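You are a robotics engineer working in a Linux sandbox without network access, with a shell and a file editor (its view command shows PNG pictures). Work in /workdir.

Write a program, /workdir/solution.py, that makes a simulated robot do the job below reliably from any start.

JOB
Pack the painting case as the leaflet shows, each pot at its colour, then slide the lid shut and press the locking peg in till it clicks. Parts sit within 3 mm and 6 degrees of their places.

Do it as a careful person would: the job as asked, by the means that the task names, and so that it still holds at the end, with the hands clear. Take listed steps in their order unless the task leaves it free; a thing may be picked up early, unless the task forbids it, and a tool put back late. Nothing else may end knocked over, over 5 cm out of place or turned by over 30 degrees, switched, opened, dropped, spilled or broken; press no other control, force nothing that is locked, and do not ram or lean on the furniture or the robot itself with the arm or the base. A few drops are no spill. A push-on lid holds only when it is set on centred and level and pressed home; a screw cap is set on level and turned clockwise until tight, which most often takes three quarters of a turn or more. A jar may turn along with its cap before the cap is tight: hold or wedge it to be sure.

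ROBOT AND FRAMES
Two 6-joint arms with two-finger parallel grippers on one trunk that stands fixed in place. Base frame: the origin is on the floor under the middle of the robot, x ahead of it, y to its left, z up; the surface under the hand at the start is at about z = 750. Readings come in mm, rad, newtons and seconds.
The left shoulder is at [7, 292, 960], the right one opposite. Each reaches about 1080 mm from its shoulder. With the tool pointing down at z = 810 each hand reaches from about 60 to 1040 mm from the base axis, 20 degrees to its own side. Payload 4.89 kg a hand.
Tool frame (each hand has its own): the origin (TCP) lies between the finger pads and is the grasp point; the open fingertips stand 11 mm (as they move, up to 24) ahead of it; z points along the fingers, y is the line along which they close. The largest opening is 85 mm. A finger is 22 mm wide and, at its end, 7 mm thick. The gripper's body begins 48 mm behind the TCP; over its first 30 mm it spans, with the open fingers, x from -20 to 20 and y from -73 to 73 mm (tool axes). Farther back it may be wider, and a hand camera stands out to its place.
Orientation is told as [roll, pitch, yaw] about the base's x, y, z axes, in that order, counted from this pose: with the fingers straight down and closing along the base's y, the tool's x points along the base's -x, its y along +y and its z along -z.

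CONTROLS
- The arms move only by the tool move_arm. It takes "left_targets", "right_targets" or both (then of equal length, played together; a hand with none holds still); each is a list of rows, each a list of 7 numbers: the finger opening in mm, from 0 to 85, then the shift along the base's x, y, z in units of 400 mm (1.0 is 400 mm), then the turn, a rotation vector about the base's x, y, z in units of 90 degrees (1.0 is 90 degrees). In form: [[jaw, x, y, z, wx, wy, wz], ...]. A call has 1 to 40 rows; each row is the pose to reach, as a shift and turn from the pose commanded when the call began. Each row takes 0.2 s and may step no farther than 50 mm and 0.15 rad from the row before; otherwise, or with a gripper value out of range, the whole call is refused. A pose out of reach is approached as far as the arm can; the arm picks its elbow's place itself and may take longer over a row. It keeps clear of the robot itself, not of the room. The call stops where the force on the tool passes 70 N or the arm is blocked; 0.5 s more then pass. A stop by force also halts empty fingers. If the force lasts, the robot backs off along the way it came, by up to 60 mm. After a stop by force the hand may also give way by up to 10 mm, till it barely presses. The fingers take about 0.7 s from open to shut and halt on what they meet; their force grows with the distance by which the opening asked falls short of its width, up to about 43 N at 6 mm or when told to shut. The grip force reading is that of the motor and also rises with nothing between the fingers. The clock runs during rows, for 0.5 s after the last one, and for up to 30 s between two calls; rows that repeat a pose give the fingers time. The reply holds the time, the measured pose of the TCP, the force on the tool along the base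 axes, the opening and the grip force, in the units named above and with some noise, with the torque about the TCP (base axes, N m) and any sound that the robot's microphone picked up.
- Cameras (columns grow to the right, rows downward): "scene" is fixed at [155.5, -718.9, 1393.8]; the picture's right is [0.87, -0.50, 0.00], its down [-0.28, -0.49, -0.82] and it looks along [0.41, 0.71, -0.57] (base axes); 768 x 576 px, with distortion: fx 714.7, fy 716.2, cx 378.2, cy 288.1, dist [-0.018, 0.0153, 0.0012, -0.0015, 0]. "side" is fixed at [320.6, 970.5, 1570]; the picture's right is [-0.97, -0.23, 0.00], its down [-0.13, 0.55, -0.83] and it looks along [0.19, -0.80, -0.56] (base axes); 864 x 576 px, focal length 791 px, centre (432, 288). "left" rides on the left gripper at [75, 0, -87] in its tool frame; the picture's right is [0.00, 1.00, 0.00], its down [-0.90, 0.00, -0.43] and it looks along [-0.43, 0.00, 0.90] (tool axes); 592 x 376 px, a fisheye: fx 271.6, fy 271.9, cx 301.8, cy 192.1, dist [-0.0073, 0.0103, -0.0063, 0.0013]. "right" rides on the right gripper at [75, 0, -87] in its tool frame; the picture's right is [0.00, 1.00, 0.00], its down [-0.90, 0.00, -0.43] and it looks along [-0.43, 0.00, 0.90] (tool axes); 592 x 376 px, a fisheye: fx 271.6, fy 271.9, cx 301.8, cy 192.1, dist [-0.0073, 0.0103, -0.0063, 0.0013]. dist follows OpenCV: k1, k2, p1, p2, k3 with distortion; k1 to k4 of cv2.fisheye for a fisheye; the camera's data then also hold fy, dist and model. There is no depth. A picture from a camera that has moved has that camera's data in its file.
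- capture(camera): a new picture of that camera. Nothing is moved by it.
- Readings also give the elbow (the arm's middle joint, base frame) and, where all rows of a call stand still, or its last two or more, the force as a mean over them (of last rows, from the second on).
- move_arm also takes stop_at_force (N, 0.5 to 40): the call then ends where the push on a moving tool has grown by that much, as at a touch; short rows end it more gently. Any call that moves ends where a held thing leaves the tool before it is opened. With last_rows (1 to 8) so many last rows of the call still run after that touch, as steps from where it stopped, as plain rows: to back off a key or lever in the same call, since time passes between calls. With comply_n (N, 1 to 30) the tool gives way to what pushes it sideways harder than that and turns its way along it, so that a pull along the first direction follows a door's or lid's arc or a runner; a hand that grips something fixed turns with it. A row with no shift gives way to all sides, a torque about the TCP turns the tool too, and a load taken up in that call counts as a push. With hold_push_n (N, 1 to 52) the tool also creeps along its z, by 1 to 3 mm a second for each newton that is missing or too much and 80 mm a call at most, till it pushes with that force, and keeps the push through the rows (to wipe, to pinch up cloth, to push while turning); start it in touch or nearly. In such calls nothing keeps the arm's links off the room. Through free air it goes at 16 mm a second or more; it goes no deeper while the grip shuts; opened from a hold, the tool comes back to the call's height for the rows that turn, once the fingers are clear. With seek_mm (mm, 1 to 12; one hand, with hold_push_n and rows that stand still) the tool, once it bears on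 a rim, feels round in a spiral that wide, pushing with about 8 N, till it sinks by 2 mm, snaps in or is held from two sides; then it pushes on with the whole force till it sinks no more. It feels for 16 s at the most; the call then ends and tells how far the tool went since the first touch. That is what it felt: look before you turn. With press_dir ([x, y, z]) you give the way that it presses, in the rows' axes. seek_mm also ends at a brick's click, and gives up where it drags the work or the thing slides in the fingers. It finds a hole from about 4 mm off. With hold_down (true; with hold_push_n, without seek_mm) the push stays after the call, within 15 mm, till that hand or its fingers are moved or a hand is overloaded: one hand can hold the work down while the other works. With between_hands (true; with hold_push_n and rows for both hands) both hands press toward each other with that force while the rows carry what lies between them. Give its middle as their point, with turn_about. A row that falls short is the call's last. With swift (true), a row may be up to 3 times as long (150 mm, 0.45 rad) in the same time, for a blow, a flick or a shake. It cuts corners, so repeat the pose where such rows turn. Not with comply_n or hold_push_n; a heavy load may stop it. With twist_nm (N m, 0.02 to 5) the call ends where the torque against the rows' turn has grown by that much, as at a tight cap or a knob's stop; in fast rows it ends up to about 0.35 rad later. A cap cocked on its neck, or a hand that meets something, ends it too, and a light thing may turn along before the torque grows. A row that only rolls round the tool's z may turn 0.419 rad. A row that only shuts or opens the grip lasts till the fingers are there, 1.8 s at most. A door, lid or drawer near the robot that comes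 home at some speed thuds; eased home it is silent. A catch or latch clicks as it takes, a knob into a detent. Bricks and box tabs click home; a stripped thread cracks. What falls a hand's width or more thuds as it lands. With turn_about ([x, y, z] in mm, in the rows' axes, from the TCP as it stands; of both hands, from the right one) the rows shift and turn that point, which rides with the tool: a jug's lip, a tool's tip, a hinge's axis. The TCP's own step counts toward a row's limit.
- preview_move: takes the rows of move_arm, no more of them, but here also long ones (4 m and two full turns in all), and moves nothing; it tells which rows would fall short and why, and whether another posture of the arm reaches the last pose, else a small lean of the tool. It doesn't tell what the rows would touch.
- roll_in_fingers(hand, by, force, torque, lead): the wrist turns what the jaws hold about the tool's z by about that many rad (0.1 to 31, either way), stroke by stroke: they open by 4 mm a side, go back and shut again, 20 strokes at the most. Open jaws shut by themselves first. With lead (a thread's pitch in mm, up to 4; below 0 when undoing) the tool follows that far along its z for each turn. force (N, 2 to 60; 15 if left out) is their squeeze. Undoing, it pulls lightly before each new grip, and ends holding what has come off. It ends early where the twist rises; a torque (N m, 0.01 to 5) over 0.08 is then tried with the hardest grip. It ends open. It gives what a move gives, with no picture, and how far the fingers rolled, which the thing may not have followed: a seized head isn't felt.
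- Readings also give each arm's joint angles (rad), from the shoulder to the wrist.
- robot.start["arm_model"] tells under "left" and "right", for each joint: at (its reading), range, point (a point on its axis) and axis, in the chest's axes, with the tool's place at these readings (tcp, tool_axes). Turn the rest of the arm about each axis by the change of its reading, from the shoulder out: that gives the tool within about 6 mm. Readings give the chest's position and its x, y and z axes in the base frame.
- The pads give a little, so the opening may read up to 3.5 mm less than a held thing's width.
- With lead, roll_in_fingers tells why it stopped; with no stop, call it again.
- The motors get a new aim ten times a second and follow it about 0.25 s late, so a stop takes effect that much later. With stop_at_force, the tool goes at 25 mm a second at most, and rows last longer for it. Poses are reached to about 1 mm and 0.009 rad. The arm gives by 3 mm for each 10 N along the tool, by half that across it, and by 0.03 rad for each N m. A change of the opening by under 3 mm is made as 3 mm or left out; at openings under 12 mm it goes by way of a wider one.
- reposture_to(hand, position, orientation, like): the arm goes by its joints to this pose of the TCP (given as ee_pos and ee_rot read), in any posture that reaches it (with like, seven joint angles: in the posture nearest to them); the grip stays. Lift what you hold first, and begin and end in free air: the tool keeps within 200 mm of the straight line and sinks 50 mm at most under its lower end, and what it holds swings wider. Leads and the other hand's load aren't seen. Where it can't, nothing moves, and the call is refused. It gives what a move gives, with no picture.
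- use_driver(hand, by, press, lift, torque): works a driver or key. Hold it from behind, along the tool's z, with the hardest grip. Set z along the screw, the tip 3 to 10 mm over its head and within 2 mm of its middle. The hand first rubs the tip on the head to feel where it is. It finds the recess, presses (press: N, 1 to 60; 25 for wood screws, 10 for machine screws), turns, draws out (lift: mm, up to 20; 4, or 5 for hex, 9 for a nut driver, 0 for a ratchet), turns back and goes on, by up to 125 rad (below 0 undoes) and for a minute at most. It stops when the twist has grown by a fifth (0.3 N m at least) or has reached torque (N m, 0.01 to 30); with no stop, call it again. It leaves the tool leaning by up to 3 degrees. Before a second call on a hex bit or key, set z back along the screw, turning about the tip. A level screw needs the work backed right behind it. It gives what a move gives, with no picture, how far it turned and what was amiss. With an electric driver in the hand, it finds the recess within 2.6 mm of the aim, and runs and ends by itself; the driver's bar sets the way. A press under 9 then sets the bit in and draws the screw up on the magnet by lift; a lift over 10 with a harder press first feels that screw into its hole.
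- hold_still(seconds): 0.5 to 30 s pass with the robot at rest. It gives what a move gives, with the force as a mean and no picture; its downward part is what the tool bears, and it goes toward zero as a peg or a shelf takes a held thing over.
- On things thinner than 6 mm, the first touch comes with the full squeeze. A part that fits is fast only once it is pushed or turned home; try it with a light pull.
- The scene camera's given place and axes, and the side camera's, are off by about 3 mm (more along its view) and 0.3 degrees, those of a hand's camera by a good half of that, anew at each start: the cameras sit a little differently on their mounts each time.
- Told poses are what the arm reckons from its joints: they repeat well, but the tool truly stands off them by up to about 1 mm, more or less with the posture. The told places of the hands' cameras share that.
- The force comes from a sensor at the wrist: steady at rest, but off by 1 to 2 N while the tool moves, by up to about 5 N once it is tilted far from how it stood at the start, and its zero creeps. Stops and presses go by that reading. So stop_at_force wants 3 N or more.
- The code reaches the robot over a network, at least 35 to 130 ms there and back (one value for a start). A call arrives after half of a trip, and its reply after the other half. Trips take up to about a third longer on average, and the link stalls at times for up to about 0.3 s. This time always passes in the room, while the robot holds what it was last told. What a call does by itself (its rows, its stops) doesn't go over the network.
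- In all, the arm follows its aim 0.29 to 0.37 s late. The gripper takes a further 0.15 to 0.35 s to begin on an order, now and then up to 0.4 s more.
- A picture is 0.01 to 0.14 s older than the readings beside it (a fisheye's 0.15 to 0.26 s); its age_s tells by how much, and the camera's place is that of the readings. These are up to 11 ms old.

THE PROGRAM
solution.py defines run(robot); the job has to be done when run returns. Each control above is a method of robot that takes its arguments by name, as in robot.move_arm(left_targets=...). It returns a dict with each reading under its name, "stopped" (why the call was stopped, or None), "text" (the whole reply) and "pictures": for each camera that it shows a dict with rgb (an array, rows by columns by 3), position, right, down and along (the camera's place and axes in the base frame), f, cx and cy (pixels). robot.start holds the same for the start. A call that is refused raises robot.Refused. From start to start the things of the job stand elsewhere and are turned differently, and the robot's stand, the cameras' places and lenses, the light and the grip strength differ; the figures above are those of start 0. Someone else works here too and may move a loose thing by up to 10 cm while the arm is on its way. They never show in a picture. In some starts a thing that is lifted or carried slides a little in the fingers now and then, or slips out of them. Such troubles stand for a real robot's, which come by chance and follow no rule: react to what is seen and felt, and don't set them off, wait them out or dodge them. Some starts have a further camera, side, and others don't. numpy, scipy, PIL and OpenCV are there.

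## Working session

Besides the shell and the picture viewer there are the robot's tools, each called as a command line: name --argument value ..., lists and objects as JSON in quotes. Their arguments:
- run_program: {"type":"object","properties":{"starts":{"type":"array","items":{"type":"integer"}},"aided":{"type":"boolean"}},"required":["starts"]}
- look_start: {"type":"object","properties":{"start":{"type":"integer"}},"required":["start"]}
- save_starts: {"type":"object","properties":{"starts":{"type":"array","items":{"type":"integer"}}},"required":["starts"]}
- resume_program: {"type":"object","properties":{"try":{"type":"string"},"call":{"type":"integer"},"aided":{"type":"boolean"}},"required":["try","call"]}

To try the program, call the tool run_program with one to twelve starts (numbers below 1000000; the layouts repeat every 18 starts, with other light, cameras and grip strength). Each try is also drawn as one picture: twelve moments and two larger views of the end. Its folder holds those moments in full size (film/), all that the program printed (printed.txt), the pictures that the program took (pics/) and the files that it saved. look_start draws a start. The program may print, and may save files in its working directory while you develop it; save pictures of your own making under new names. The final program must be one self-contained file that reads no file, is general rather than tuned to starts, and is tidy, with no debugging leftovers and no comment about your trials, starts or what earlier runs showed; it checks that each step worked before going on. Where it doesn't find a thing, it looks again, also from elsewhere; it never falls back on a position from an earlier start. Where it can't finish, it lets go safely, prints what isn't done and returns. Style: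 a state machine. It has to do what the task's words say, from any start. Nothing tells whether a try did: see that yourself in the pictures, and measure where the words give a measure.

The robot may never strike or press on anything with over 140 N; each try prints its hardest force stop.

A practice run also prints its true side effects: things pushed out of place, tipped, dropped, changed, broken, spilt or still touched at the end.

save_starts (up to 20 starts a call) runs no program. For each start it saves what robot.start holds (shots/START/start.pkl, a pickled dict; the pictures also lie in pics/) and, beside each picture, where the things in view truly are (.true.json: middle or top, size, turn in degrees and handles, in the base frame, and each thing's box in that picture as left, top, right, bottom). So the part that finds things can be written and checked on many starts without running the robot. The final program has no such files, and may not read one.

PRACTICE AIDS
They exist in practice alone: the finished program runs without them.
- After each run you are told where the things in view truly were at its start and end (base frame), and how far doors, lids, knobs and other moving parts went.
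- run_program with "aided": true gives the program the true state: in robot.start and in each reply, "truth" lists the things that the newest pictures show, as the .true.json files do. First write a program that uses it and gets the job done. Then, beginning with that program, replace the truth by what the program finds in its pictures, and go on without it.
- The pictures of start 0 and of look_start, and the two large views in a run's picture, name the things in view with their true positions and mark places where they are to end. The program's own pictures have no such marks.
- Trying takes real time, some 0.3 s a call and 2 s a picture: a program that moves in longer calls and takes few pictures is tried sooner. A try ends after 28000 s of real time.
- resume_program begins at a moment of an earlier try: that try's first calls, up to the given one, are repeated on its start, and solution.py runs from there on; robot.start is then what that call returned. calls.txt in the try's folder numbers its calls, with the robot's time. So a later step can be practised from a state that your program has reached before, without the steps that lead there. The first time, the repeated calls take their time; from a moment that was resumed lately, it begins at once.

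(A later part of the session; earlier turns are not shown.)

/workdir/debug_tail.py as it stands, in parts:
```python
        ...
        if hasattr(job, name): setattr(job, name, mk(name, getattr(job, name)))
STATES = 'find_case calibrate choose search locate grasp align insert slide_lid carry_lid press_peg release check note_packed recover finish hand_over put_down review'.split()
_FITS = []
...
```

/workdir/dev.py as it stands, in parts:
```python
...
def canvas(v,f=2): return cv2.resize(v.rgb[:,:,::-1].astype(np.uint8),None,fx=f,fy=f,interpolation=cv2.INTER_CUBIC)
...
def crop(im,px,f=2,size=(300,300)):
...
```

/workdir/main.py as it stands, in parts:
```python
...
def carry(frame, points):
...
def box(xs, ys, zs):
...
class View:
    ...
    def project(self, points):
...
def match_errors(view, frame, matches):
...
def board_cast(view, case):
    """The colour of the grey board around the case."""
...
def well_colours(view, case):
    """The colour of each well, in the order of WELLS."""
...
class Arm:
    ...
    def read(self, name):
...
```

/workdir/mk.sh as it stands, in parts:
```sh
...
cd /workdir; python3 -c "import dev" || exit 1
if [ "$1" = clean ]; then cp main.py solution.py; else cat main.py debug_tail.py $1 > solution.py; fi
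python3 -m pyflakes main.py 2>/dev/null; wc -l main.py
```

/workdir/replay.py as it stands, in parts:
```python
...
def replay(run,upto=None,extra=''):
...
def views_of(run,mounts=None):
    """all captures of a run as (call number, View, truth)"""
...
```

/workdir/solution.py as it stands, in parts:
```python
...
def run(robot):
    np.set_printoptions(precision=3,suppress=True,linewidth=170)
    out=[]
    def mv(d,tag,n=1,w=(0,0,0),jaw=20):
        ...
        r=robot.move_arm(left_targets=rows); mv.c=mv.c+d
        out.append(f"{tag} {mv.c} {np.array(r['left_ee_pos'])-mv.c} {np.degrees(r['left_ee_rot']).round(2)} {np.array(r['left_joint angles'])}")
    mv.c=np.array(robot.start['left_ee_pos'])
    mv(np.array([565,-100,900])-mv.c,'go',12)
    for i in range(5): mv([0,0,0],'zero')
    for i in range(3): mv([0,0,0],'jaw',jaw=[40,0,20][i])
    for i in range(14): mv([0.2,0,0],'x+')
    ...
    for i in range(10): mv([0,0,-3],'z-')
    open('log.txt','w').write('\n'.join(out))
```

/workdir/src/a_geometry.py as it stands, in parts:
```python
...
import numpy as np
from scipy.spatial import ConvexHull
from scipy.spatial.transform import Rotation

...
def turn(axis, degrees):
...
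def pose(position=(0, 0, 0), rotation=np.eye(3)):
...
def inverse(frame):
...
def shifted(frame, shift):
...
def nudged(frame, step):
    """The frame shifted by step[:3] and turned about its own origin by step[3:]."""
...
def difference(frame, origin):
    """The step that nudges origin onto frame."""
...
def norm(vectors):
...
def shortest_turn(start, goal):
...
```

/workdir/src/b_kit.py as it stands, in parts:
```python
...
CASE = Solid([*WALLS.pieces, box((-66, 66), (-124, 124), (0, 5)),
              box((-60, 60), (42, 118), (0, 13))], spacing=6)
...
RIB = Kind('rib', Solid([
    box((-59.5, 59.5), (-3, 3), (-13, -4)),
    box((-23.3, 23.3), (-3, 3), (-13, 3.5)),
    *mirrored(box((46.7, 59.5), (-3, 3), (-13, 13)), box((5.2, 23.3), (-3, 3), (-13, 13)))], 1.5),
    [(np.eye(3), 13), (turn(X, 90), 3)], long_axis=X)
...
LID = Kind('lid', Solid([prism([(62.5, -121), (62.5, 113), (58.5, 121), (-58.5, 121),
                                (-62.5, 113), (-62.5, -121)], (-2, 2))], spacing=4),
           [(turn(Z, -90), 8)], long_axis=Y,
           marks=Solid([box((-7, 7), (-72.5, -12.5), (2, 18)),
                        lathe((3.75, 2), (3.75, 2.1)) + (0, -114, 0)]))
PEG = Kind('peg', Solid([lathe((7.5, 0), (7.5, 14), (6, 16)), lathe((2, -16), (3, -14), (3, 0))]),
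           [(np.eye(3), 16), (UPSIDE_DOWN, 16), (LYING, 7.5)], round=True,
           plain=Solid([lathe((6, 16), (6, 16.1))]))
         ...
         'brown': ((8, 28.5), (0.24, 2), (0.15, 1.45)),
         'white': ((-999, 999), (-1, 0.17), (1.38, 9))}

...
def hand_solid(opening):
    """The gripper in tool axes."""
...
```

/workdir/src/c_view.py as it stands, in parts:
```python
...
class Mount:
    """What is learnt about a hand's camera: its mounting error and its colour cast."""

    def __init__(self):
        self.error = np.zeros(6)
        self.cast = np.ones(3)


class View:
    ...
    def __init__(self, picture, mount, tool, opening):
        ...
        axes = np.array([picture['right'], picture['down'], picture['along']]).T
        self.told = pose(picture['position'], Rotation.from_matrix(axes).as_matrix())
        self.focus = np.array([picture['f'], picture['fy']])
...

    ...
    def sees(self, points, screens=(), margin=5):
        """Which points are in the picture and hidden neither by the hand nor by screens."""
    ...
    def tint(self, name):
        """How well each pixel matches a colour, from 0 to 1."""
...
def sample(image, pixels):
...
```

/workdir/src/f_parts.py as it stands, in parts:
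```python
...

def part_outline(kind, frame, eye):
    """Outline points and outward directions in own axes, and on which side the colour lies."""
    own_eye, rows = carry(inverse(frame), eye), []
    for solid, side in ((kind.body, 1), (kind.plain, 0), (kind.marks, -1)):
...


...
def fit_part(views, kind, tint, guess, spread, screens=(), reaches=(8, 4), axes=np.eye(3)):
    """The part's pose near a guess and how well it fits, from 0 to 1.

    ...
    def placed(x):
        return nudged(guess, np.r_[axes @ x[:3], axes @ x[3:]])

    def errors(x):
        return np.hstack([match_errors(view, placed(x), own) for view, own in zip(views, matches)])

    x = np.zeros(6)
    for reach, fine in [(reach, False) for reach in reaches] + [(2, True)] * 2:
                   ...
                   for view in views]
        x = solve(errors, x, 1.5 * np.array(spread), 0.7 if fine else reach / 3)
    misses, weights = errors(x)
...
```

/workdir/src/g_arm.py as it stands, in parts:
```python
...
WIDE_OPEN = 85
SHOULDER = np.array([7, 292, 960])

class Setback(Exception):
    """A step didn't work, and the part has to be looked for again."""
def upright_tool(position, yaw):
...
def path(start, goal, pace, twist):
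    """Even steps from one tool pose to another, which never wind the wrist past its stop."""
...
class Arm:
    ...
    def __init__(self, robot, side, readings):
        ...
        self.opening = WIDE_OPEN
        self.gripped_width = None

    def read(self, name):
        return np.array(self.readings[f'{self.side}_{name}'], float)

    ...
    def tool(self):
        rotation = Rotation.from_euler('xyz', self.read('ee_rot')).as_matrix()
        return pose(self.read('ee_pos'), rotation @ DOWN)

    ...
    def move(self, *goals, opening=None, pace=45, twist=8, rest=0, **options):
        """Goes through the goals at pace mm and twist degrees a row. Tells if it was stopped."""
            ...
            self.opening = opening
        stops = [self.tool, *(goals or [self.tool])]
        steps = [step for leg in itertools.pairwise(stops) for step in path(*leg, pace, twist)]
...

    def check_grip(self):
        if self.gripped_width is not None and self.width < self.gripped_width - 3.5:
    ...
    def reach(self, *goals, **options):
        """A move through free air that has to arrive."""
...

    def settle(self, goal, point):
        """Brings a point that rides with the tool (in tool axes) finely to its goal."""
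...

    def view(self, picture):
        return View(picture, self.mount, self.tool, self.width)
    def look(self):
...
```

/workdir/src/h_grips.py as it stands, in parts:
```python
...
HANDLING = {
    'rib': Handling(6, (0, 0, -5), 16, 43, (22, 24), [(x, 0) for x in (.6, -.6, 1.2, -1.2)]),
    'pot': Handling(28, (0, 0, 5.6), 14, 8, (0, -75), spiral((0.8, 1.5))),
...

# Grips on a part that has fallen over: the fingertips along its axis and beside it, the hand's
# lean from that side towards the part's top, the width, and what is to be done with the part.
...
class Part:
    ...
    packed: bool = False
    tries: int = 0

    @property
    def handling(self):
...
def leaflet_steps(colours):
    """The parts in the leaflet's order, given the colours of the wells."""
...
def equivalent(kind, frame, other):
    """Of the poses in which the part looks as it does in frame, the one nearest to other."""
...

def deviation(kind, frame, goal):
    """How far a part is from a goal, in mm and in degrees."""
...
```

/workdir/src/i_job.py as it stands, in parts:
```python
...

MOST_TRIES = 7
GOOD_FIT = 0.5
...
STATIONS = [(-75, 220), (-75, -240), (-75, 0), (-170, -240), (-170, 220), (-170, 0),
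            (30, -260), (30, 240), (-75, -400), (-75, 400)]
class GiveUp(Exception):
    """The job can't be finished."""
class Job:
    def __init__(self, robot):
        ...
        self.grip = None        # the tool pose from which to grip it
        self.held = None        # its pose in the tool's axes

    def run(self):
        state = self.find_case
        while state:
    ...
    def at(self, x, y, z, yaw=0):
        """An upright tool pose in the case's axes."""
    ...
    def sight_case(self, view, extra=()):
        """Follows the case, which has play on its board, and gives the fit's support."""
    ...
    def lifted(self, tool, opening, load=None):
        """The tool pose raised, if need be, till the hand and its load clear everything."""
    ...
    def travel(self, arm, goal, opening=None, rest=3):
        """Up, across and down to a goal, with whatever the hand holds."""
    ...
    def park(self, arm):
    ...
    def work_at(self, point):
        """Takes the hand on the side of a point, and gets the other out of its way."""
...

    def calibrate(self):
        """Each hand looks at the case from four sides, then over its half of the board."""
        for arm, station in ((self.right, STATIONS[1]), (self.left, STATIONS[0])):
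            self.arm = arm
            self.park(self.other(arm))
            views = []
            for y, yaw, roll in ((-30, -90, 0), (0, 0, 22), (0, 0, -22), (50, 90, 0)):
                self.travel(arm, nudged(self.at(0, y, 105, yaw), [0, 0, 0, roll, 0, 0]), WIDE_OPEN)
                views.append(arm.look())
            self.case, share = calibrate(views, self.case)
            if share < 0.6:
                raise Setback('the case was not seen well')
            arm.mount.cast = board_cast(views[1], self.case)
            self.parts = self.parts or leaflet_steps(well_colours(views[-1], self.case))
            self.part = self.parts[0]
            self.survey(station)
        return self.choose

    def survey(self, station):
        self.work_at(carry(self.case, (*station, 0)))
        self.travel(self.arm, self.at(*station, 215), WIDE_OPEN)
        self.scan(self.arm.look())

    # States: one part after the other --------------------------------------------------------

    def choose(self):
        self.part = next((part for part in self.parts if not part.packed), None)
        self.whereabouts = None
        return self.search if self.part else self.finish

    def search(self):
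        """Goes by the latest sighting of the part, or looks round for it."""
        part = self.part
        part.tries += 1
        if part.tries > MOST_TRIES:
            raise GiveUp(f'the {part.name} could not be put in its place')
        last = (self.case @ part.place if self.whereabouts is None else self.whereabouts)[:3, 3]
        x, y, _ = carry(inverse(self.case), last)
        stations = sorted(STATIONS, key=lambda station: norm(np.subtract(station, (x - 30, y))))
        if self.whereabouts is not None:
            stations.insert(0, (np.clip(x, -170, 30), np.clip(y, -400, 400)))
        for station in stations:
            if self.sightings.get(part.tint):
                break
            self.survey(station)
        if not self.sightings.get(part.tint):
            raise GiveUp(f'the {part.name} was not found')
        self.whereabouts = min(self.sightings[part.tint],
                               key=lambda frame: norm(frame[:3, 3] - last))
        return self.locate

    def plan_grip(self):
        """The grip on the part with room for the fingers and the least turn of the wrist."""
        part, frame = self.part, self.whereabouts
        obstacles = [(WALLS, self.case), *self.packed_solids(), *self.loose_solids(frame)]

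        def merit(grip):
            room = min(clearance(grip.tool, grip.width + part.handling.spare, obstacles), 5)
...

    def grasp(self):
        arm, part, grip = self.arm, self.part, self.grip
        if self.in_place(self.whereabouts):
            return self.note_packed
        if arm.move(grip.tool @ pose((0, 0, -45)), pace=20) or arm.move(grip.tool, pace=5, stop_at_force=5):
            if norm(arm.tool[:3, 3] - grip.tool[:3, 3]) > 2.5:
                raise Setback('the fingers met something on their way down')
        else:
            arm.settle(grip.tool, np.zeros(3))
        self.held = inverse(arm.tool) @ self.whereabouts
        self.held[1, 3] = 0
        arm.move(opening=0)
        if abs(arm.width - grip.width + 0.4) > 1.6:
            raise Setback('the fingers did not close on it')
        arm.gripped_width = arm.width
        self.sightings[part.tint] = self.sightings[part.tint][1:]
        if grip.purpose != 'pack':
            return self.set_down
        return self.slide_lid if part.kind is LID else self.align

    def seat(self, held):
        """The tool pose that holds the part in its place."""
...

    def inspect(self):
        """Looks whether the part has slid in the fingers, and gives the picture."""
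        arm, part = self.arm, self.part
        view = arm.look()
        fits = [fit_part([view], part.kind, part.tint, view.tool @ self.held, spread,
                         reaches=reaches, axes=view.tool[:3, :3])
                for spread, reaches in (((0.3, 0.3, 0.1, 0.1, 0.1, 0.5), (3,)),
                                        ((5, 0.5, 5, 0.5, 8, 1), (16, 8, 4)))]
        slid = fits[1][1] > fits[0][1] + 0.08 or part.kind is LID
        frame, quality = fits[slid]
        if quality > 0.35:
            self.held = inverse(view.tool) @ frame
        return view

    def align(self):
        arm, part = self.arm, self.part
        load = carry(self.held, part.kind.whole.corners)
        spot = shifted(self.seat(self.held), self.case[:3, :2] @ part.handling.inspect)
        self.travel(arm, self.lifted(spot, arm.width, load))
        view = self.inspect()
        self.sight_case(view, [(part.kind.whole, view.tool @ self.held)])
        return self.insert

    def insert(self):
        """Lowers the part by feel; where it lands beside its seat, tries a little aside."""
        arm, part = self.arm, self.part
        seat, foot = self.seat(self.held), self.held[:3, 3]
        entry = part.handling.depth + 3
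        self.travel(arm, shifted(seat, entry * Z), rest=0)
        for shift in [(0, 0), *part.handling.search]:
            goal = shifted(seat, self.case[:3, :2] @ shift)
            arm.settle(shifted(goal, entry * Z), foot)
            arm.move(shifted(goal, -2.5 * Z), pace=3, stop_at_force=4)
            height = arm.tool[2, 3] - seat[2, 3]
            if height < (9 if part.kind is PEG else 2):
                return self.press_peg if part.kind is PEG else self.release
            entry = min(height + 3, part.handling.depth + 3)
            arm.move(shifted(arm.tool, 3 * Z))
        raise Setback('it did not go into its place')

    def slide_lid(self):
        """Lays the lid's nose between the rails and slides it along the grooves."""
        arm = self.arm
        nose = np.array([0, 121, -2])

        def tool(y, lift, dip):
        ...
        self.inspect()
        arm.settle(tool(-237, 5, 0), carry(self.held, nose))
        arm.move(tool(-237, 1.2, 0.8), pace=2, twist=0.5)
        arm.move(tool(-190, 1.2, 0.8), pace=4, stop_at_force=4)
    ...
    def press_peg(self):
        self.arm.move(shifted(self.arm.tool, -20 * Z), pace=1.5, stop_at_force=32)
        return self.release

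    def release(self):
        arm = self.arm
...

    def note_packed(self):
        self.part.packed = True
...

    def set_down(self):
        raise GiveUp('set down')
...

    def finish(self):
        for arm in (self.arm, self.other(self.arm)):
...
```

```bash
cd /workdir && cat runs/009_start2/log.txt
```

```text
go [ 565. -100.  900.] [ 0.  -0.2  0.2] [0.23 0.11 0.  ] [0.614 0.642 0.    1.342 1.981 1.573 0.614]
zero [ 565. -100.  900.] [ 0.  -0.3  0.1] [0.11 0.11 0.  ] [0.614 0.642 0.    1.344 1.984 1.571 0.614]
zero [ 565. -100.  900.] [ 0.  -0.3  0.1] [0.11 0.11 0.  ] [0.614 0.642 0.    1.344 1.984 1.573 0.614]
zero [ 565. -100.  900.] [ 0.  -0.3  0.1] [0.11 0.11 0.  ] [0.614 0.642 0.    1.344 1.984 1.573 0.614]
zero [ 565. -100.  900.] [ 0.  -0.3  0.1] [0.11 0.11 0.  ] [0.614 0.642 0.    1.344 1.984 1.573 0.614]
zero [ 565. -100.  900.] [ 0.  -0.3  0.1] [0.11 0.11 0.  ] [0.614 0.642 0.    1.344 1.984 1.573 0.614]
jaw [ 565. -100.  900.] [ 0.  -0.3  0.1] [0.11 0.11 0.  ] [0.614 0.642 0.    1.344 1.984 1.573 0.614]
jaw [ 565. -100.  900.] [ 0.  -0.3  0.1] [0.11 0.11 0.  ] [0.614 0.642 0.    1.344 1.984 1.571 0.614]
jaw [ 565. -100.  900.] [ 0.  -0.3  0.1] [0.11 0.11 0.  ] [0.614 0.642 0.    1.344 1.984 1.571 0.614]
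x+ [ 565.2 -100.   900. ] [-0.2 -0.3  0.1] [0.11 0.11 0.  ] [0.614 0.642 0.    1.344 1.984 1.573 0.614]
x+ [ 565.4 -100.   900. ] [-0.4 -0.3  0.1] [0.11 0.11 0.  ] [0.614 0.642 0.    1.344 1.984 1.573 0.614]
x+ [ 565.6 -100.   900. ] [0.5 0.2 0.2] [0.11 0.11 0.  ] [0.614 0.642 0.    1.342 1.983 1.571 0.614]
x+ [ 565.8 -100.   900. ] [0.3 0.2 0.2] [0.11 0.11 0.  ] [0.614 0.642 0.    1.342 1.983 1.571 0.614]
x+ [ 566. -100.  900.] [0.1 0.2 0.2] [0.11 0.11 0.  ] [0.614 0.642 0.    1.342 1.983 1.571 0.614]
x+ [ 566.2 -100.   900. ] [-0.1  0.2  0.2] [0.11 0.11 0.  ] [0.614 0.642 0.    1.342 1.983 1.571 0.614]
x+ [ 566.4 -100.   900. ] [-0.3  0.2  0.2] [0.11 0.11 0.  ] [0.614 0.642 0.    1.342 1.983 1.571 0.614]
x+ [ 566.6 -100.   900. ] [ 0.5 -0.7  0.4] [0.11 0.11 0.  ] [0.613 0.646 0.    1.337 1.981 1.571 0.613]
x+ [ 566.8 -100.   900. ] [ 0.3 -0.6  0.2] [0.11 0.11 0.  ] [0.613 0.646 0.    1.337 1.981 1.571 0.613]
x+ [ 567. -100.  900.] [ 0.1 -0.6  0.2] [0.11 0.11 0.  ] [0.613 0.646 0.    1.337 1.981 1.571 0.613]
x+ [ 567.2 -100.   900. ] [-0.1 -0.6  0.2] [0.11 0.11 0.  ] [0.613 0.646 0.    1.337 1.981 1.571 0.613]
x+ [ 567.4 -100.   900. ] [-0.3 -0.6  0.2] [0.11 0.11 0.  ] [0.613 0.646 0.    1.337 1.981 1.571 0.613]
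x+ [ 567.6 -100.   900. ] [-0.5 -0.6  0.2] [0.11 0.11 0.  ] [0.613 0.646 0.    1.337 1.981 1.571 0.613]
x+ [ 567.8 -100.   900. ] [ 0.2 -0.2  0.1] [0.11 0.11 0.  ] [0.613 0.646 0.    1.335 1.981 1.571 0.613]
x- [ 567.6 -100.   900. ] [ 0.4 -0.2  0.1] [0.11 0.11 0.  ] [0.613 0.646 0.    1.335 1.981 1.571 0.613]
x- [ 567.4 -100.   900. ] [-0.2 -0.6  0.1] [0.11 0.11 0.  ] [0.613 0.646 0.    1.337 1.981 1.573 0.613]
x- [ 567.2 -100.   900. ] [-0.  -0.6  0.1] [0.11 0.11 0.  ] [0.613 0.646 0.    1.337 1.981 1.571 0.613]
x- [ 567. -100.  900.] [ 0.2 -0.6  0.1] [0.11 0.11 0.  ] [0.613 0.646 0.    1.337 1.981 1.571 0.613]
x- [ 566.8 -100.   900. ] [ 0.4 -0.6  0.1] [0.11 0.11 0.  ] [0.613 0.646 0.    1.337 1.981 1.573 0.613]
x- [ 566.6 -100.   900. ] [ 0.6 -0.6  0.1] [0.11 0.11 0.  ] [0.613 0.646 0.    1.337 1.981 1.573 0.613]
x- [ 566.4 -100.   900. ] [ 0.8 -0.6  0.1] [0.11 0.11 0.  ] [0.613 0.646 0.    1.337 1.981 1.573 0.613]
x- [ 566.2 -100.   900. ] [-0.5  0.1  0.1] [0.11 0.11 0.  ] [0.614 0.642 0.    1.342 1.983 1.573 0.614]
x- [ 566. -100.  900.] [-0.2  0.1  0.1] [0.11 0.11 0.  ] [0.614 0.642 0.    1.342 1.983 1.571 0.614]
x- [ 565.8 -100.   900. ] [-0.   0.1  0.1] [0.11 0.11 0.  ] [0.614 0.642 0.    1.342 1.983 1.573 0.614]
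x- [ 565.6 -100.   900. ] [0.2 0.1 0.1] [0.11 0.11 0.  ] [0.614 0.642 0.    1.342 1.983 1.573 0.614]
x- [ 565.4 -100.   900. ] [0.4 0.1 0.1] [0.11 0.11 0.  ] [0.614 0.642 0.    1.342 1.983 1.571 0.614]
x- [ 565.2 -100.   900. ] [-0.2 -0.3  0.1] [0.11 0.11 0.  ] [0.614 0.642 0.    1.344 1.984 1.573 0.614]
x- [ 565. -100.  900.] [ 0.  -0.3  0.2] [0.11 0.11 0.  ] [0.614 0.642 0.    1.344 1.984 1.573 0.614]
z- [ 565. -100.  897.] [-0.1 -0.3 -0.1] [0.11 0.11 0.  ] [0.614 0.646 0.    1.347 1.99  1.571 0.614]
z- [ 565. -100.  894.] [ 0.  -0.5 -0.3] [0.11 0.11 0.  ] [0.614 0.648 0.    1.351 1.997 1.571 0.614]
z- [ 565. -100.  891.] [ 0.1 -0.4 -0.3] [0.11 0.11 0.  ] [0.614 0.651 0.    1.354 2.004 1.571 0.614]
z- [ 565. -100.  888.] [ 0.1 -0.3  0.6] [0.11 0.11 0.  ] [0.614 0.654 0.    1.356 2.007 1.571 0.614]
z- [ 565. -100.  885.] [-0.1 -0.2  0.1] [0.11 0.11 0.  ] [0.614 0.656 0.    1.36  2.014 1.571 0.614]
z- [ 565. -100.  882.] [ 0.1 -0.3  0.1] [0.11 0.11 0.  ] [0.614 0.66  0.    1.363 2.021 1.571 0.614]
z- [ 565. -100.  879.] [ 0.  -0.5  0. ] [0.11 0.11 0.  ] [0.614 0.663 0.    1.367 2.028 1.571 0.614]
z- [ 565. -100.  876.] [-0.1 -0.3  0.2] [0.11 0.11 0.  ] [0.614 0.667 0.    1.368 2.033 1.571 0.614]
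z- [ 565. -100.  873.] [ 0.  -0.3  0.1] [0.11 0.11 0.  ] [0.614 0.67  0.    1.372 2.039 1.571 0.614]
z- [ 565. -100.  870.] [-0.1 -0.4 -0.1] [0.11 0.11 0.  ] [0.614 0.674 0.    1.375 2.046 1.571 0.614]
```

```bash
cd /workdir && python3 - <<'EOF'
s=open('solution.py').read()
i=s.index("    for i in range(5): mv([0,0,0],'zero')"); j=s.index("    open('log.txt'")
s=s[:i]+'''    for ax in range(3):
        w=np.eye(3)[ax]*0.12
        for i in range(9): mv([0,0,0],f'w{ax}+',w=w)
        for i in range(9): mv([0,0,0],f'w{ax}-',w=-w)
    for i in range(6): mv([0,0,-5],'z-,w0+',w=(0.12,0,0))
    for i in range(6): mv([0,5,0],'y+,w1+',w=(0,0.12,0))
'''+s[j:]
s=s.replace("{tag} {mv.c} ","{tag} ")
open('solution.py','w').write(s)
EOF
```

```text
(no output)
```

run_program --starts '[2]'

```text
start 2: the program ran to its end; ended at 62 s after 67 calls; force stops 0; side effects: none; picture: runs/010_start2/film.png
truly, at the start (base frame, mm): notched rib middle [580.0, 125.0, 772.0], turned -90.0 degrees; notched rib middle [580.0, 175.0, 772.0], turned -90.0 degrees; blank candle middle [397.0, 179.0, 778.0], turned 0.0 degrees; blank candle middle [449.0, 179.0, 778.0], turned 0.0 degrees; kit brush middle [636.0, -314.0, 777.0], turned -180.0 degrees; red paint pot middle [546.0, -410.0, 774.0], turned 34.0 degrees; green paint pot middle [597.0, -257.0, 774.0], turned 46.0 degrees; blue paint pot middle [585.0, -334.0, 774.0], turned -12.0 degrees; yellow paint pot middle [533.0, -291.0, 774.0], turned 77.0 degrees; sliding lid middle [420.0, -83.0, 777.0], turned -90.0 degrees; locking peg middle [454.0, -316.0, 775.0], turned 39.0 degrees; painting case middle [565.0, -69.0, 783.0], turned -90.0 degrees; case kit board middle [520.0, -65.0, 764.0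], turned -90.0 degrees; case leaflet middle [849.0, -52.0, 883.0], turned -80.0 degrees; lantern hood middle [820.0, 150.0, 1435.0], turned -90.0 degrees
truly, at the end (base frame, mm): notched rib middle [580.0, 125.0, 772.0], turned -90.0 degrees; notched rib middle [580.0, 175.0, 772.0], turned -90.0 degrees; blank candle middle [397.0, 179.0, 778.0], turned 0.0 degrees; blank candle middle [449.0, 179.0, 778.0], turned 0.0 degrees; kit brush middle [636.0, -314.0, 777.0], turned -180.0 degrees; red paint pot middle [546.0, -410.0, 774.0], turned 34.0 degrees; green paint pot middle [597.0, -257.0, 774.0], turned 46.0 degrees; blue paint pot middle [585.0, -334.0, 774.0], turned -12.0 degrees; yellow paint pot middle [533.0, -291.0, 774.0], turned 77.0 degrees; sliding lid middle [420.0, -83.0, 777.0], turned -90.0 degrees; locking peg middle [454.0, -316.0, 775.0], turned 39.0 degrees; painting case middle [565.0, -69.0, 783.0], turned -90.0 degrees; case kit board middle [520.0, -65.0, 764.0], turned -90.0 degrees; case leaflet middle [849.0, -52.0, 883.0], turned -80.0 degrees
```

```bash
cd /workdir && cat runs/010_start2/log.txt | sed 's/  */ /g'
```

```text
go [-0.6 -0.2 -0.2] [0.23 0.11 0. ] [0.616 0.642 0. 1.344 1.983 1.573 0.616]
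w0+ [-0.4 0. -0.2] [0.11 0.11 0. ] [0.614 0.641 0. 1.346 1.986 1.573 0.614]
w0+ [-0.4 0. -0.1] [0.11 0.11 0. ] [0.614 0.641 0. 1.346 1.986 1.573 0.614]
w0+ [-0.4 0. -0.1] [0.11 0.11 0. ] [0.614 0.641 0. 1.346 1.986 1.573 0.614]
w0+ [-0.1 -0.2 0.2] [0.57 0.23 0. ] [0.616 0.644 0. 1.337 1.974 1.576 0.616]
w0+ [-0.1 -0.2 0.1] [0.57 0.23 0. ] [0.616 0.646 0. 1.337 1.972 1.576 0.616]
w0+ [-0.1 -0.2 0.1] [0.57 0.23 0. ] [0.616 0.646 0. 1.337 1.972 1.576 0.616]
w0+ [-0.2 -0.1 0.1] [ 0.8 -0.23 0. ] [0.62 0.644 0. 1.34 1.979 1.585 0.62 ]
w0+ [ 0.1 -0.5 0.5] [ 1.2 -0.11 0. ] [0.621 0.648 0. 1.332 1.969 1.588 0.621]
w0+ [-0.1 -0.3 0.2] [ 1.2 -0.11 0. ] [0.621 0.648 0. 1.332 1.969 1.588 0.621]
w0- [-0.1 -0.3 0.2] [ 1.2 -0.11 0. ] [0.621 0.648 0. 1.332 1.969 1.588 0.621]
w0- [-0.1 -0.3 0.2] [ 1.2 -0.11 0. ] [0.621 0.648 0. 1.332 1.969 1.588 0.621]
w0- [-0.3 -0.1 0.1] [ 0.8 -0.17 0. ] [0.62 0.644 0. 1.34 1.979 1.585 0.62 ]
w0- [-0.2 -0.2 0.2] [ 0.69 -0.29 0. ] [0.62 0.644 0. 1.34 1.979 1.585 0.62 ]
w0- [-0.2 -0.2 0.2] [ 0.69 -0.29 0. ] [0.62 0.644 0. 1.34 1.979 1.585 0.62 ]
w0- [-0.2 -0.2 0.2] [ 0.69 -0.29 0. ] [0.62 0.644 0. 1.34 1.979 1.585 0.62 ]
w0- [-0.2 -0.1 0.2] [0.11 0.11 0. ] [0.614 0.641 0. 1.346 1.984 1.571 0.614]
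w0- [-0.1 -0.1 0.3] [0.11 0. 0. ] [0.614 0.641 0. 1.346 1.984 1.573 0.614]
w0- [-0.1 -0.1 0.2] [0.11 0. 0. ] [0.614 0.641 0. 1.346 1.984 1.573 0.614]
w1+ [-0.1 -0.1 0.2] [0.11 0. 0. ] [0.614 0.641 0. 1.346 1.984 1.573 0.614]
w1+ [-0.1 -0.1 0.2] [0.11 0. 0. ] [0.614 0.641 0. 1.346 1.984 1.573 0.614]
w1+ [-0.1 -0.1 0.2] [0.11 0. 0. ] [0.614 0.641 0. 1.346 1.984 1.573 0.614]
w1+ [ 0. -0.1 0.3] [-0.11 0.52 0. ] [0.613 0.642 0. 1.34 1.977 1.566 0.613]
w1+ [0. 0. 0.2] [-0.11 0.52 0. ] [0.613 0.642 0. 1.34 1.977 1.564 0.613]
w1+ [0. 0. 0.3] [-0.11 0.52 0. ] [0.613 0.642 0. 1.34 1.977 1.564 0.613]
w1+ [0. 0. 0.3] [-0.11 0.52 0. ] [0.613 0.642 0. 1.34 1.977 1.564 0.613]
w1+ [ 0.1 -0.1 0.4] [0.23 1.09 0. ] [0.611 0.648 0. 1.328 1.958 1.562 0.611]
w1+ [ 0.1 -0.1 0.3] [0.23 1.2 0. ] [0.611 0.648 0. 1.328 1.958 1.562 0.611]
w1- [ 0.1 -0.1 0.3] [0.23 1.2 0. ] [0.611 0.648 0. 1.328 1.958 1.562 0.611]
w1- [ 0.1 -0.1 0.3] [0.23 1.2 0. ] [0.611 0.648 0. 1.328 1.958 1.562 0.611]
w1- [-0.2 0. 0.3] [-0.11 0.52 0. ] [0.613 0.642 0. 1.342 1.977 1.564 0.613]
w1- [-0.1 0. 0.3] [-0.11 0.52 0. ] [0.613 0.642 0. 1.342 1.977 1.564 0.613]
w1- [-0.1 0. 0.3] [-0.11 0.52 0. ] [0.613 0.642 0. 1.342 1.977 1.564 0.613]
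w1- [-0.1 0. 0.3] [-0.11 0.52 0. ] [0.613 0.642 0. 1.342 1.977 1.564 0.613]
w1- [-0.1 0. 0.3] [0.11 0.11 0. ] [0.614 0.641 0. 1.346 1.984 1.571 0.614]
w1- [-0.2 0. 0.4] [0.11 0. 0. ] [0.614 0.641 0. 1.346 1.984 1.573 0.614]
w1- [-0.2 0. 0.3] [0.11 0. 0. ] [0.614 0.641 0. 1.346 1.984 1.573 0.614]
w2+ [-0.2 0. 0.3] [0.11 0. 0. ] [0.614 0.641 0. 1.346 1.984 1.573 0.614]
w2+ [-0.2 0. 0.3] [0.11 0. 0. ] [0.614 0.641 0. 1.346 1.984 1.573 0.614]
w2+ [-0.2 0. 0.3] [0.11 0. 0.52] [0.614 0.641 0. 1.346 1.984 1.573 0.623]
w2+ [-0.2 0. 0.3] [0.11 0.11 0.52] [0.614 0.641 0. 1.346 1.984 1.573 0.623]
w2+ [-0.2 0. 0.3] [0.11 0.11 0.52] [0.614 0.641 0. 1.346 1.984 1.573 0.623]
w2+ [-0.2 0. 0.3] [0.11 0. 0.52] [0.614 0.641 0. 1.346 1.984 1.573 0.623]
w2+ [-0.2 0. 0.3] [0.11 0.11 0.97] [0.614 0.641 0. 1.346 1.984 1.573 0.634]
w2+ [-0.2 0. 0.3] [0.11 0.11 0.97] [0.614 0.641 0. 1.346 1.984 1.573 0.632]
w2+ [-0.2 0. 0.3] [0.11 0.11 0.97] [0.614 0.641 0. 1.346 1.984 1.573 0.632]
w2- [-0.2 0. 0.3] [0.11 0.11 0.97] [0.614 0.641 0. 1.346 1.984 1.573 0.632]
w2- [-0.2 0. 0.3] [0.11 0.11 0.97] [0.614 0.641 0. 1.346 1.984 1.573 0.632]
w2- [-0.2 0. 0.3] [0.11 0.11 0.97] [0.614 0.641 0. 1.346 1.984 1.573 0.632]
w2- [-0.2 0. 0.3] [0.11 0.11 0.46] [0.614 0.641 0. 1.346 1.984 1.573 0.623]
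w2- [-0.2 0. 0.3] [0.11 0.11 0.46] [0.614 0.641 0. 1.346 1.984 1.573 0.623]
w2- [-0.2 0. 0.3] [0.11 0.11 0.46] [0.614 0.641 0. 1.346 1.984 1.573 0.623]
w2- [-0.2 0. 0.3] [0.11 0.11 0.46] [0.614 0.641 0. 1.346 1.984 1.573 0.623]
w2- [-0.2 0. 0.3] [0.11 0.11 0. ] [0.614 0.641 0. 1.346 1.984 1.571 0.614]
w2- [-0.2 0. 0.3] [0.11 0.11 0. ] [0.614 0.641 0. 1.346 1.984 1.571 0.614]
z-,w0+ [-0.2 0.1 0.3] [0.11 0. 0. ] [0.614 0.646 0. 1.351 1.995 1.571 0.614]
z-,w0+ [-0.1 -0.2 -0.2] [0.11 0.11 0. ] [0.614 0.651 0. 1.356 2.005 1.571 0.614]
z-,w0+ [ 0. -0.2 -0.2] [0.11 0.11 0. ] [0.614 0.656 0. 1.361 2.016 1.571 0.614]
z-,w0+ [ 0.1 0. -0.2] [0.63 0.17 0. ] [0.616 0.667 0. 1.358 2.014 1.576 0.616]
z-,w0+ [ 0.3 -0.5 0.3] [0.63 0.17 0. ] [0.616 0.67 0. 1.361 2.025 1.576 0.616]
z-,w0+ [ 0.3 -0.2 -0.7] [ 0.69 -0.11 0. ] [0.618 0.675 0. 1.37 2.04 1.583 0.618]
y+,w1+ [ 0.4 -0.2 -0.3] [ 0.69 -0.23 0. ] [0.613 0.668 0. 1.384 2.047 1.583 0.613]
y+,w1+ [ 0. -0.7 0.7] [0.52 0.17 0. ] [0.606 0.661 0. 1.393 2.046 1.576 0.606]
y+,w1+ [ 0.3 0.3 -0.5] [0.63 0.29 0. ] [0.599 0.653 0. 1.408 2.053 1.576 0.599]
y+,w1+ [ 0.1 -0.7 0.4] [0.52 0.17 0. ] [0.593 0.646 0. 1.419 2.058 1.576 0.593]
y+,w1+ [ 0. -0.3 0. ] [0.63 0.29 0. ] [0.586 0.637 0. 1.435 2.063 1.576 0.586]
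y+,w1+ [ 0.2 -0.6 0.1] [0.92 0.92 0. ] [0.581 0.637 0. 1.433 2.049 1.574 0.581]
```

```bash
cd /workdir && cat > v2.py <<'EOF'
from replay import *
run=sys.argv[1]
m,job=replay(run,22)
vs={n:v for n,s,v,t in views_of(run,{'left':job.left.mount,'right':job.right.mount})}
ims=[]
for n,p in ((16,(57,-2,25)),(16,(-57,-2,25)),(18,(57,-68,25)),(14,(57,-2,25)),(14,(-57,-2,25)),(35,(-57,-68,25))):
    v=vs[n]; im=canvas(v,4); px=v.project(carry(job.case,np.array(p)+box((-6,6),(-10,10),(-12,12))))
    ims.append(crop(im,px,4,(330,330)))
cv2.imwrite('a.png',np.vstack([np.hstack(ims[:3]),np.hstack(ims[3:])]))
EOF
python3 v2.py 008_start2
```

```text
calls 22 cpu 4
```

View /workdir/a.png

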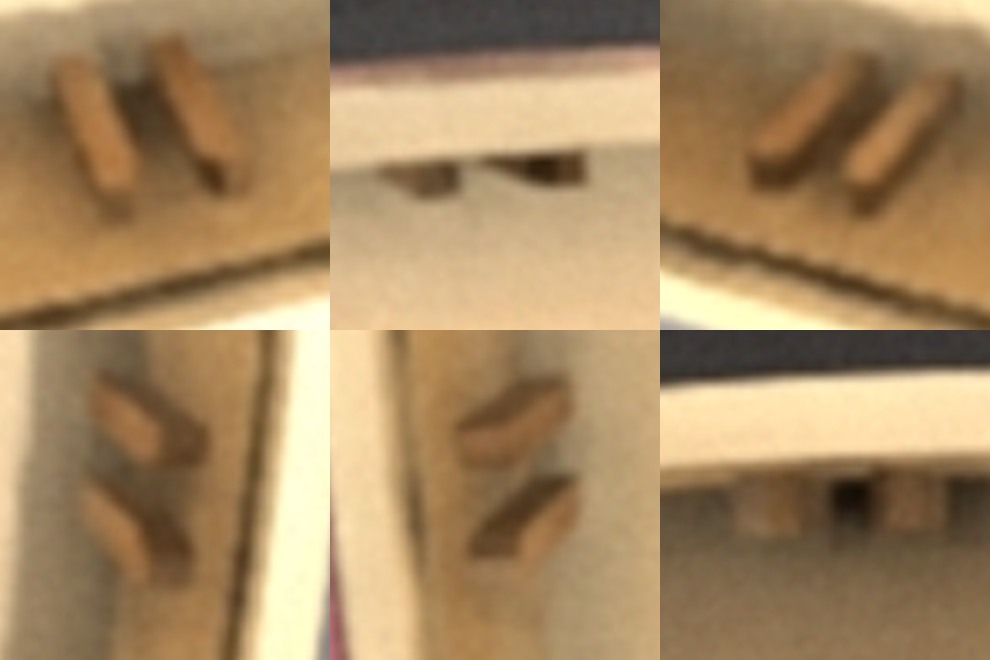

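```bash
cd /workdir && python3 - <<'EOF'
def sub(f,a,b,n=1):
    s=open(f).read(); assert s.count(a)>=1,(f,a); open(f,'w').write(s.replace(a,b) if n==0 else s.replace(a,b,n))
def cut(f,a,b,new):
    s=open(f).read(); i=s.index(a); j=s.index(b,i) if b else len(s); open(f,'w').write(s[:i]+new+s[j:])
sub('src/a_geometry.py',"import ConvexHull\n","import ConvexHull, KDTree\n")
sub('src/b_kit.py',"""         'white':""","""         'grey': ((-999, 999), (-1, 0.17), (0.45, 1.3)),
         'white':""")
sub('src/c_view.py','''    """What is learnt about a hand's camera: its mounting error and its colour cast."""

    def __init__(self):
''','''    """What is learnt about an arm: how far its readings are off, its camera's error and cast."""

    def __init__(self):
        self.offset = np.zeros(3)
''')
sub('src/c_view.py',"self.told = pose(picture['position'], Rot","self.told = pose(picture['position'] + mount.offset, Rot")
sub('src/f_parts.py',"np.r_[axes @ x[:3], axes @ x[3:]]","np.r_[axes @ x[:3], axes @ x[3:6]]")
sub('src/f_parts.py','''        return np.hstack([match_errors(view, placed(x), own) for view, own in zip(views, matches)])

    x = np.zeros(6)''','''        misses, weights = np.hstack([match_errors(view, placed(x), own)
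                                     for view, own in zip(views, matches)])
        return misses + x[6], weights

    x = np.zeros(7)''')
sub('src/f_parts.py',"1.5 * np.array(spread)","np.r_[1.5 * np.array(spread), EDGE_BLUR]")
sub('src/f_parts.py','''

def part_outline''','''
EDGE_BLUR = 0.3             # by how many pixels blur may swell or shrink a part


def part_outline''')
f='src/g_arm.py'
sub(f,"SHOULDER = ","AIM_STEP = np.array([0.65] * 3 + [0.35] * 3)    # the arm stands this far off its aim at most\nSHOULDER = ")
sub(f,"        self.gripped_width = None\n\n","        self.gripped_width = None\n        self.aim = self.tool\n\n")
sub(f,"return pose(self.read('ee_pos'), rot","return pose(self.read('ee_pos') + self.mount.offset, rot")
cut(f,"        stops = [self.tool","    def check_grip",'''        stops = [self.aim, *(goals or [self.aim])]
        steps = [step for leg in itertools.pairwise(stops) for step in path(*leg, pace, twist)]
        steps += steps[-1:] * rest
        while steps:
            offsets = [difference(step, self.aim) for step in steps[:40]]
            offsets = list(itertools.takewhile(lambda offset: norm(offset[3:]) < 160, offsets))
            rows = [[float(self.opening), *(offset[:3] / 400).tolist(), *(offset[3:] / 90).tolist()]
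                    for offset in offsets]
            self.readings.update(self.robot.move_arm(**{f'{self.side}_targets': rows}, **options))
            self.follow(steps[len(rows) - 1])
            self.check_grip()
            if self.readings['stopped']:
                return True
            steps = steps[len(rows):]
        return False

    def follow(self, goal):
        """Keeps track of the arm's aim, which is reset where it stops or falls short."""
        miss = difference(self.tool, goal)
        if self.readings['stopped'] or norm(miss[:3]) > 5:
            self.aim = self.tool
        else:
            self.aim = nudged(goal, miss - np.clip(miss, -AIM_STEP, AIM_STEP))

''')
cut(f,"    def settle","    def view","")
f='src/h_grips.py'
sub(f,"(22, 24), [(x, 0) for x in (.6, -.6, 1.2, -1.2)])","(22, 24), [])")
sub(f,"# Grips on a part that has","""# A rib barely fits between the rails, so one corner goes first and leans on its rail: the shift
# towards that rail, the height above the seat and the tilt.
RIB_ENTRY = [(-0.8, 51, 4), (-0.8, 41.5, 4), (2.1, 41.5, 4), (1.9, 35, 2), (1.7, 28, 1), (1, 22, 0)]

# Grips on a part that has""")
sub(f,"    tries: int = 0\n","    setbacks: int = 0\n")

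f='src/i_job.py'
sub(f,"MOST_TRIES = 7","MOST_SETBACKS = 8")
sub(f,"""        self.held = None        # its pose in the tool's axes
""","""        self.held = None        # its pose in the tool's axes
        self.misses = 0         # how often it failed to go in since it was gripped
        self.troubled = False   # whether the packed parts may have been disturbed
""")
cut(f,"    def calibrate(self)","    def survey",'''    def calibrate(self):
        """Each hand looks at the case from four sides, then over its half of the board."""
        for arm, station in ((self.right, STATIONS[1]), (self.left, STATIONS[0])):
            self.arm = arm
            self.park(self.other(arm))
            views = []
            for y, yaw, roll in ((-30, -90, 0), (0, 0, 22), (0, 0, -22), (50, 90, 0)):
                self.travel(arm, nudged(self.at(0, y, 105, yaw), [0, 0, 0, roll, 0, 0]), WIDE_OPEN)
                views.append(arm.look())
            case, share = calibrate(views, self.case)
            if share < 0.6:
                raise GiveUp('the case was not seen well')
            arm.mount.cast = board_cast(views[1], case)
            if self.parts:
                arm.mount.offset = self.case[:3, 3] - case[:3, 3]
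                arm.aim = shifted(arm.aim, arm.mount.offset)
            else:
                self.case, self.parts = case, leaflet_steps(well_colours(views[-1], case))
                self.part = self.parts[0]
            self.survey(station)
        return self.choose

''')
cut(f,"    def choose(self)","    def plan_grip",'''    def choose(self):
        self.part = next((part for part in self.parts if not part.packed), None)
        if self.part is None:
            return self.finish
        self.whereabouts = self.case @ self.part.place
        return self.review if self.part.kind is LID and self.troubled else self.search

    def review(self):
        """After trouble, makes sure before the lid goes on that all is still in its place."""
        self.troubled = False
        self.work_at(self.case[:3, 3])
        self.travel(self.arm, self.at(0, 50, 130, 90), WIDE_OPEN)
        view = self.arm.look()
        self.sight_case(view)
        for part in self.parts:
            part.packed = part.packed and self.looks_packed(view, part)
        return self.choose

    def search(self):
        """Goes by the nearest sighting of the part, or looks round for it."""
        part, last = self.part, self.whereabouts[:3, 3]
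        x, y, _ = carry(inverse(self.case), last)
        for station in sorted(STATIONS, key=lambda station: norm(np.subtract(station, (x, y)))):
            if not self.sightings[part.tint]:
                self.survey(station)
        if not self.sightings[part.tint]:
            raise GiveUp(f'the {part.name} was not found')
        self.sightings[part.tint].sort(key=lambda frame: norm(frame[:3, 3] - last))
        self.whereabouts = self.sightings[part.tint][0]
        return self.locate

''')
cut(f,"    def grasp(self)","    def seat",'''    def grasp(self):
        arm, part, grip = self.arm, self.part, self.grip
        if self.in_place(part, self.whereabouts):
            return self.note_packed
        arm.move(grip.tool @ pose((0, 0, -45)), grip.tool, pace=5, stop_at_force=5)
        if norm(arm.tool[:3, 3] - grip.tool[:3, 3]) > 2.5:
            raise Setback('the fingers met something on their way down')
        arm.move(opening=0)
        if abs(arm.width - grip.width + 0.4) > 1.6:
            raise Setback('the fingers did not close on it')
        arm.gripped_width, self.misses = arm.width, 0
        self.held = squared(part.kind, inverse(arm.tool) @ self.whereabouts)
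        self.sightings[part.tint] = self.sightings[part.tint][1:]
        if grip.purpose != 'pack':
            return self.set_down
        return self.slide_lid if part.kind is LID else self.align

''')
cut(f,"    def inspect(self)","    def slide_lid",'''    def inspect(self):
        """Looks whether the part has slid in the fingers, and gives the picture."""
        arm, part = self.arm, self.part
        view = arm.look()

        def fit(pitch, spread, reaches):
            pivot = pose((0, 0, 15), turn(Y, pitch)) @ pose((0, 0, -15))
            return fit_part([view], part.kind, part.tint, view.tool @ pivot @ self.held, spread,
                            reaches=reaches, axes=view.tool[:3, :3])

        _, unmoved = fit(0, (0.1, 0.3, 0.1, 0.1, 0.1, 0.5), (3,))
        frame, quality = max((fit(pitch, (3, 0.5, 5, 0.5, 6, 1), (16, 8, 4))
                              for pitch in ((0,) if unmoved > 0.7 else (0, -12, 12, -24, 24))),
                             key=lambda result: result[1])
        if quality > max(0.4, unmoved + 0.08 * (part.kind is not LID)):
            self.held = inverse(view.tool) @ frame
        return view

    def align(self):
        arm, part = self.arm, self.part
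        load = carry(self.held, part.kind.whole.corners)
        spot = shifted(self.seat(self.held), self.case[:3, :2] @ part.handling.inspect)
        self.travel(arm, self.lifted(spot, arm.width, load))
        view = self.inspect()
        self.sight_case(view, [(part.kind.whole, view.tool @ self.held)])
        return self.enter_rib if part.kind is RIB else self.insert

    def enter_rib(self):
        """Brings the rib in between the rails. The two ribs lean on opposite sides."""
        arm, part = self.arm, self.part
        side = (-1) ** (self.parts.index(part) + self.misses)
        frame = equivalent(RIB, self.case @ part.place, self.seat(self.held) @ self.held)
        across, along = side * self.case[:3, 0], side * self.case[:3, 1]
        tools = [nudged(frame, np.r_[shift * across + height * Z, tilt * along]) @ inverse(self.held)
                 for shift, height, tilt in RIB_ENTRY]
        self.travel(arm, tools[0], rest=0)
        arm.move(*tools[1:], shifted(tools[-1], -25 * Z), pace=2.5, stop_at_force=6)
        if abs(arm.tool[2, 3] - self.seat(self.held)[2, 3]) > 3:
            return self.withdraw
        return self.release

    def insert(self):
        """Lowers the part by feel; where it lands beside its seat, tries a little aside."""
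        arm, part = self.arm, self.part
        seat, entry = self.seat(self.held), part.handling.depth + 4
        self.travel(arm, shifted(seat, entry * Z), rest=0)
        for shift in [(0, 0), *part.handling.search]:
            goal = shifted(seat, self.case[:3, :2] @ shift)
            if any(shift):
                arm.move(shifted(arm.aim, 3 * Z), shifted(goal, entry * Z), pace=2, rest=1)
            arm.move(shifted(goal, -3 * Z), pace=2.5, stop_at_force=4)
            height = arm.tool[2, 3] - seat[2, 3]
            if height < (9 if part.kind is PEG else 2.5):
                return self.press_peg if part.kind is PEG else self.release
            entry = height + 3
        return self.withdraw

    def withdraw(self):
        self.misses += 1
        self.arm.reach(shifted(self.arm.aim, 25 * Z), pace=8)
        if self.misses > 3:
            raise Setback('it did not go into its place')
        return self.align

''')
sub(f,"        arm.settle(tool(-237, 5, 0), carry(self.held, nose))\n","        arm.reach(tool(-237, 5, 0), pace=10)\n")
sub(f,"        nose = np.array([0, 121, -2])\n","")
sub(f,"self.arm.move(shifted(self.arm.tool, -20 * Z)","self.arm.move(shifted(self.arm.aim, -20 * Z)")
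cut(f,"    def release(self)","    def note_packed",'''    def let_go(self):
        """Opens the fingers a little and draws the hand back."""
        arm = self.arm
        self.whereabouts = arm.tool @ self.held
        arm.gripped_width = None
        arm.move(opening=max(13, arm.width + 8))
        arm.reach(arm.aim @ pose((0, 0, -35)), pace=15)

    def release(self):
        self.let_go()
        return self.check

    def in_place(self, part, frame):
        distance, angle = deviation(part.kind, frame, self.case @ part.place)
        return distance < 2.2 and angle < 4

    def looks_packed(self, view, part):
        place = self.case @ part.place
        screens = [(CASE, self.case), *((other.kind.whole, self.case @ other.place)
                                        for other in self.parts if other.packed and other is not part)]
        frame, quality = fit_part([view], part.kind, part.tint, place, (3, 3, 0.3, 0.3, 0.3, 2),
                                  screens, (5, 3))
        return quality > GOOD_FIT and self.in_place(part, frame)

    def check(self):
        arm, part = self.arm, self.part
        x, y, _ = part.place[:3, 3]
        self.travel(arm, self.at(x * 0.5, -60 if part.kind is LID else y + 15, 100, part.yaws[0]),
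                    WIDE_OPEN)
        view = arm.look()
        self.sight_case(view, [(part.kind.whole, self.case @ part.place)])
        if not self.looks_packed(view, part):
            raise Setback('it does not sit in its place')
        return self.note_packed

''')
cut(f,"    def set_down(self)","    def finish",'''    def free_spot(self, view, tool):
        """A shift along the board that puts the held part and the hand on bare board."""
        board = carry(self.case, box(np.arange(-205, 120, 8), np.arange(-365, 380, 8), [0]))
        load = (self.part.kind.whole, view.tool @ self.held)
        bare = view.sees(board, [(CASE, self.case), load])
        bare &= sample(view.tint('grey'), view.project(board)) > 0.5
        taken = KDTree(board[~bare, :2])
        points = carry(tool, np.vstack([hand_solid(self.arm.width + 8).edges[::3],
                                        carry(self.held, self.part.kind.whole.edges[::3])]))
        low = points[points[:, 2] < self.case[2, 3] + 55, :2]
        spots = carry(self.case, box(np.arange(-150, 61, 15), self.arm.sign * np.arange(150, 331, 15), [0]))
        middle = spots.mean(0)
        return max(spots, key=lambda spot: min(taken.query(low + spot[:2])[0].min(), 30)
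                   - norm(spot - middle) / 30) * (1, 1, 0)

    def set_down(self):
        """Stands or lays the held part on the board, so that it can be gripped anew."""
        arm, part = self.arm, self.part
        self.park(self.other(arm))
        self.travel(arm, self.at(-60, 240 * arm.sign, 200))
        view = self.inspect()
        tools = [upright_tool((0, 0, 0), arm.sign * yaw) for yaw in (100, 10)]
        tools = [pose(rotation=shortest_turn(tool[:3, :3] @ self.grip.top, Z)) @ tool for tool in tools]
        tool = tools[int((tools[0] @ self.held)[0, 2] > 0.7)]
        corners = carry(tool @ self.held, part.kind.whole.corners)
        tool = shifted(tool, (*-corners.mean(0)[:2], self.case[2, 3] - corners[:, 2].min()))
        tool = shifted(tool, self.free_spot(view, tool))
        self.travel(arm, shifted(tool, 12 * Z), rest=0)
        arm.move(shifted(tool, -6 * Z), pace=2, stop_at_force=3)
        self.let_go()
        self.sightings[part.tint].insert(0, self.whereabouts)
        part.setbacks += 0.5
        return self.search

    def recover(self):
        """Frees the hand and looks where the part has got to."""
        arm, part = self.arm, self.part
        if part is None:
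            raise GiveUp('the case could not be reached')
        part.setbacks += 1
        self.troubled = True
        if part.setbacks > MOST_SETBACKS:
            raise GiveUp(f'the {part.name} could not be put in its place')
        if arm.gripped_width is not None:
            return self.set_down
        if arm.opening == 0:
            self.whereabouts = pose(arm.tool[:3, 3])
            arm.move(opening=self.grip.width + 10)
        x, y, _ = carry(inverse(self.case), self.whereabouts[:3, 3])
        self.survey((np.clip(x, -170, 30), np.clip(y, -400, 400)))
        return self.search

''')
sub('src/h_grips.py','def deviation','''def squared(kind, held):
    """A part's pose in the tool's axes once the closing fingers have centred and squared it."""
    rotation = held[:3, :3]
    if kind.round:
        correction = shortest_turn(rotation[:, 2], rotation[:, 2] * (1, 0, 1))
    else:
        across = rotation[:, np.abs(rotation[1]).argmax()]
        correction = shortest_turn(across, np.sign(across[1]) * Y)
    return pose(held[:3, 3] * (1, 0, 1), correction @ rotation)


def deviation''')
EOF
sed -i 's/align insert slide_lid/align enter_rib withdraw set_down insert slide_lid/' debug_tail.py
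./mk.sh
```

```text
1506 main.py
```

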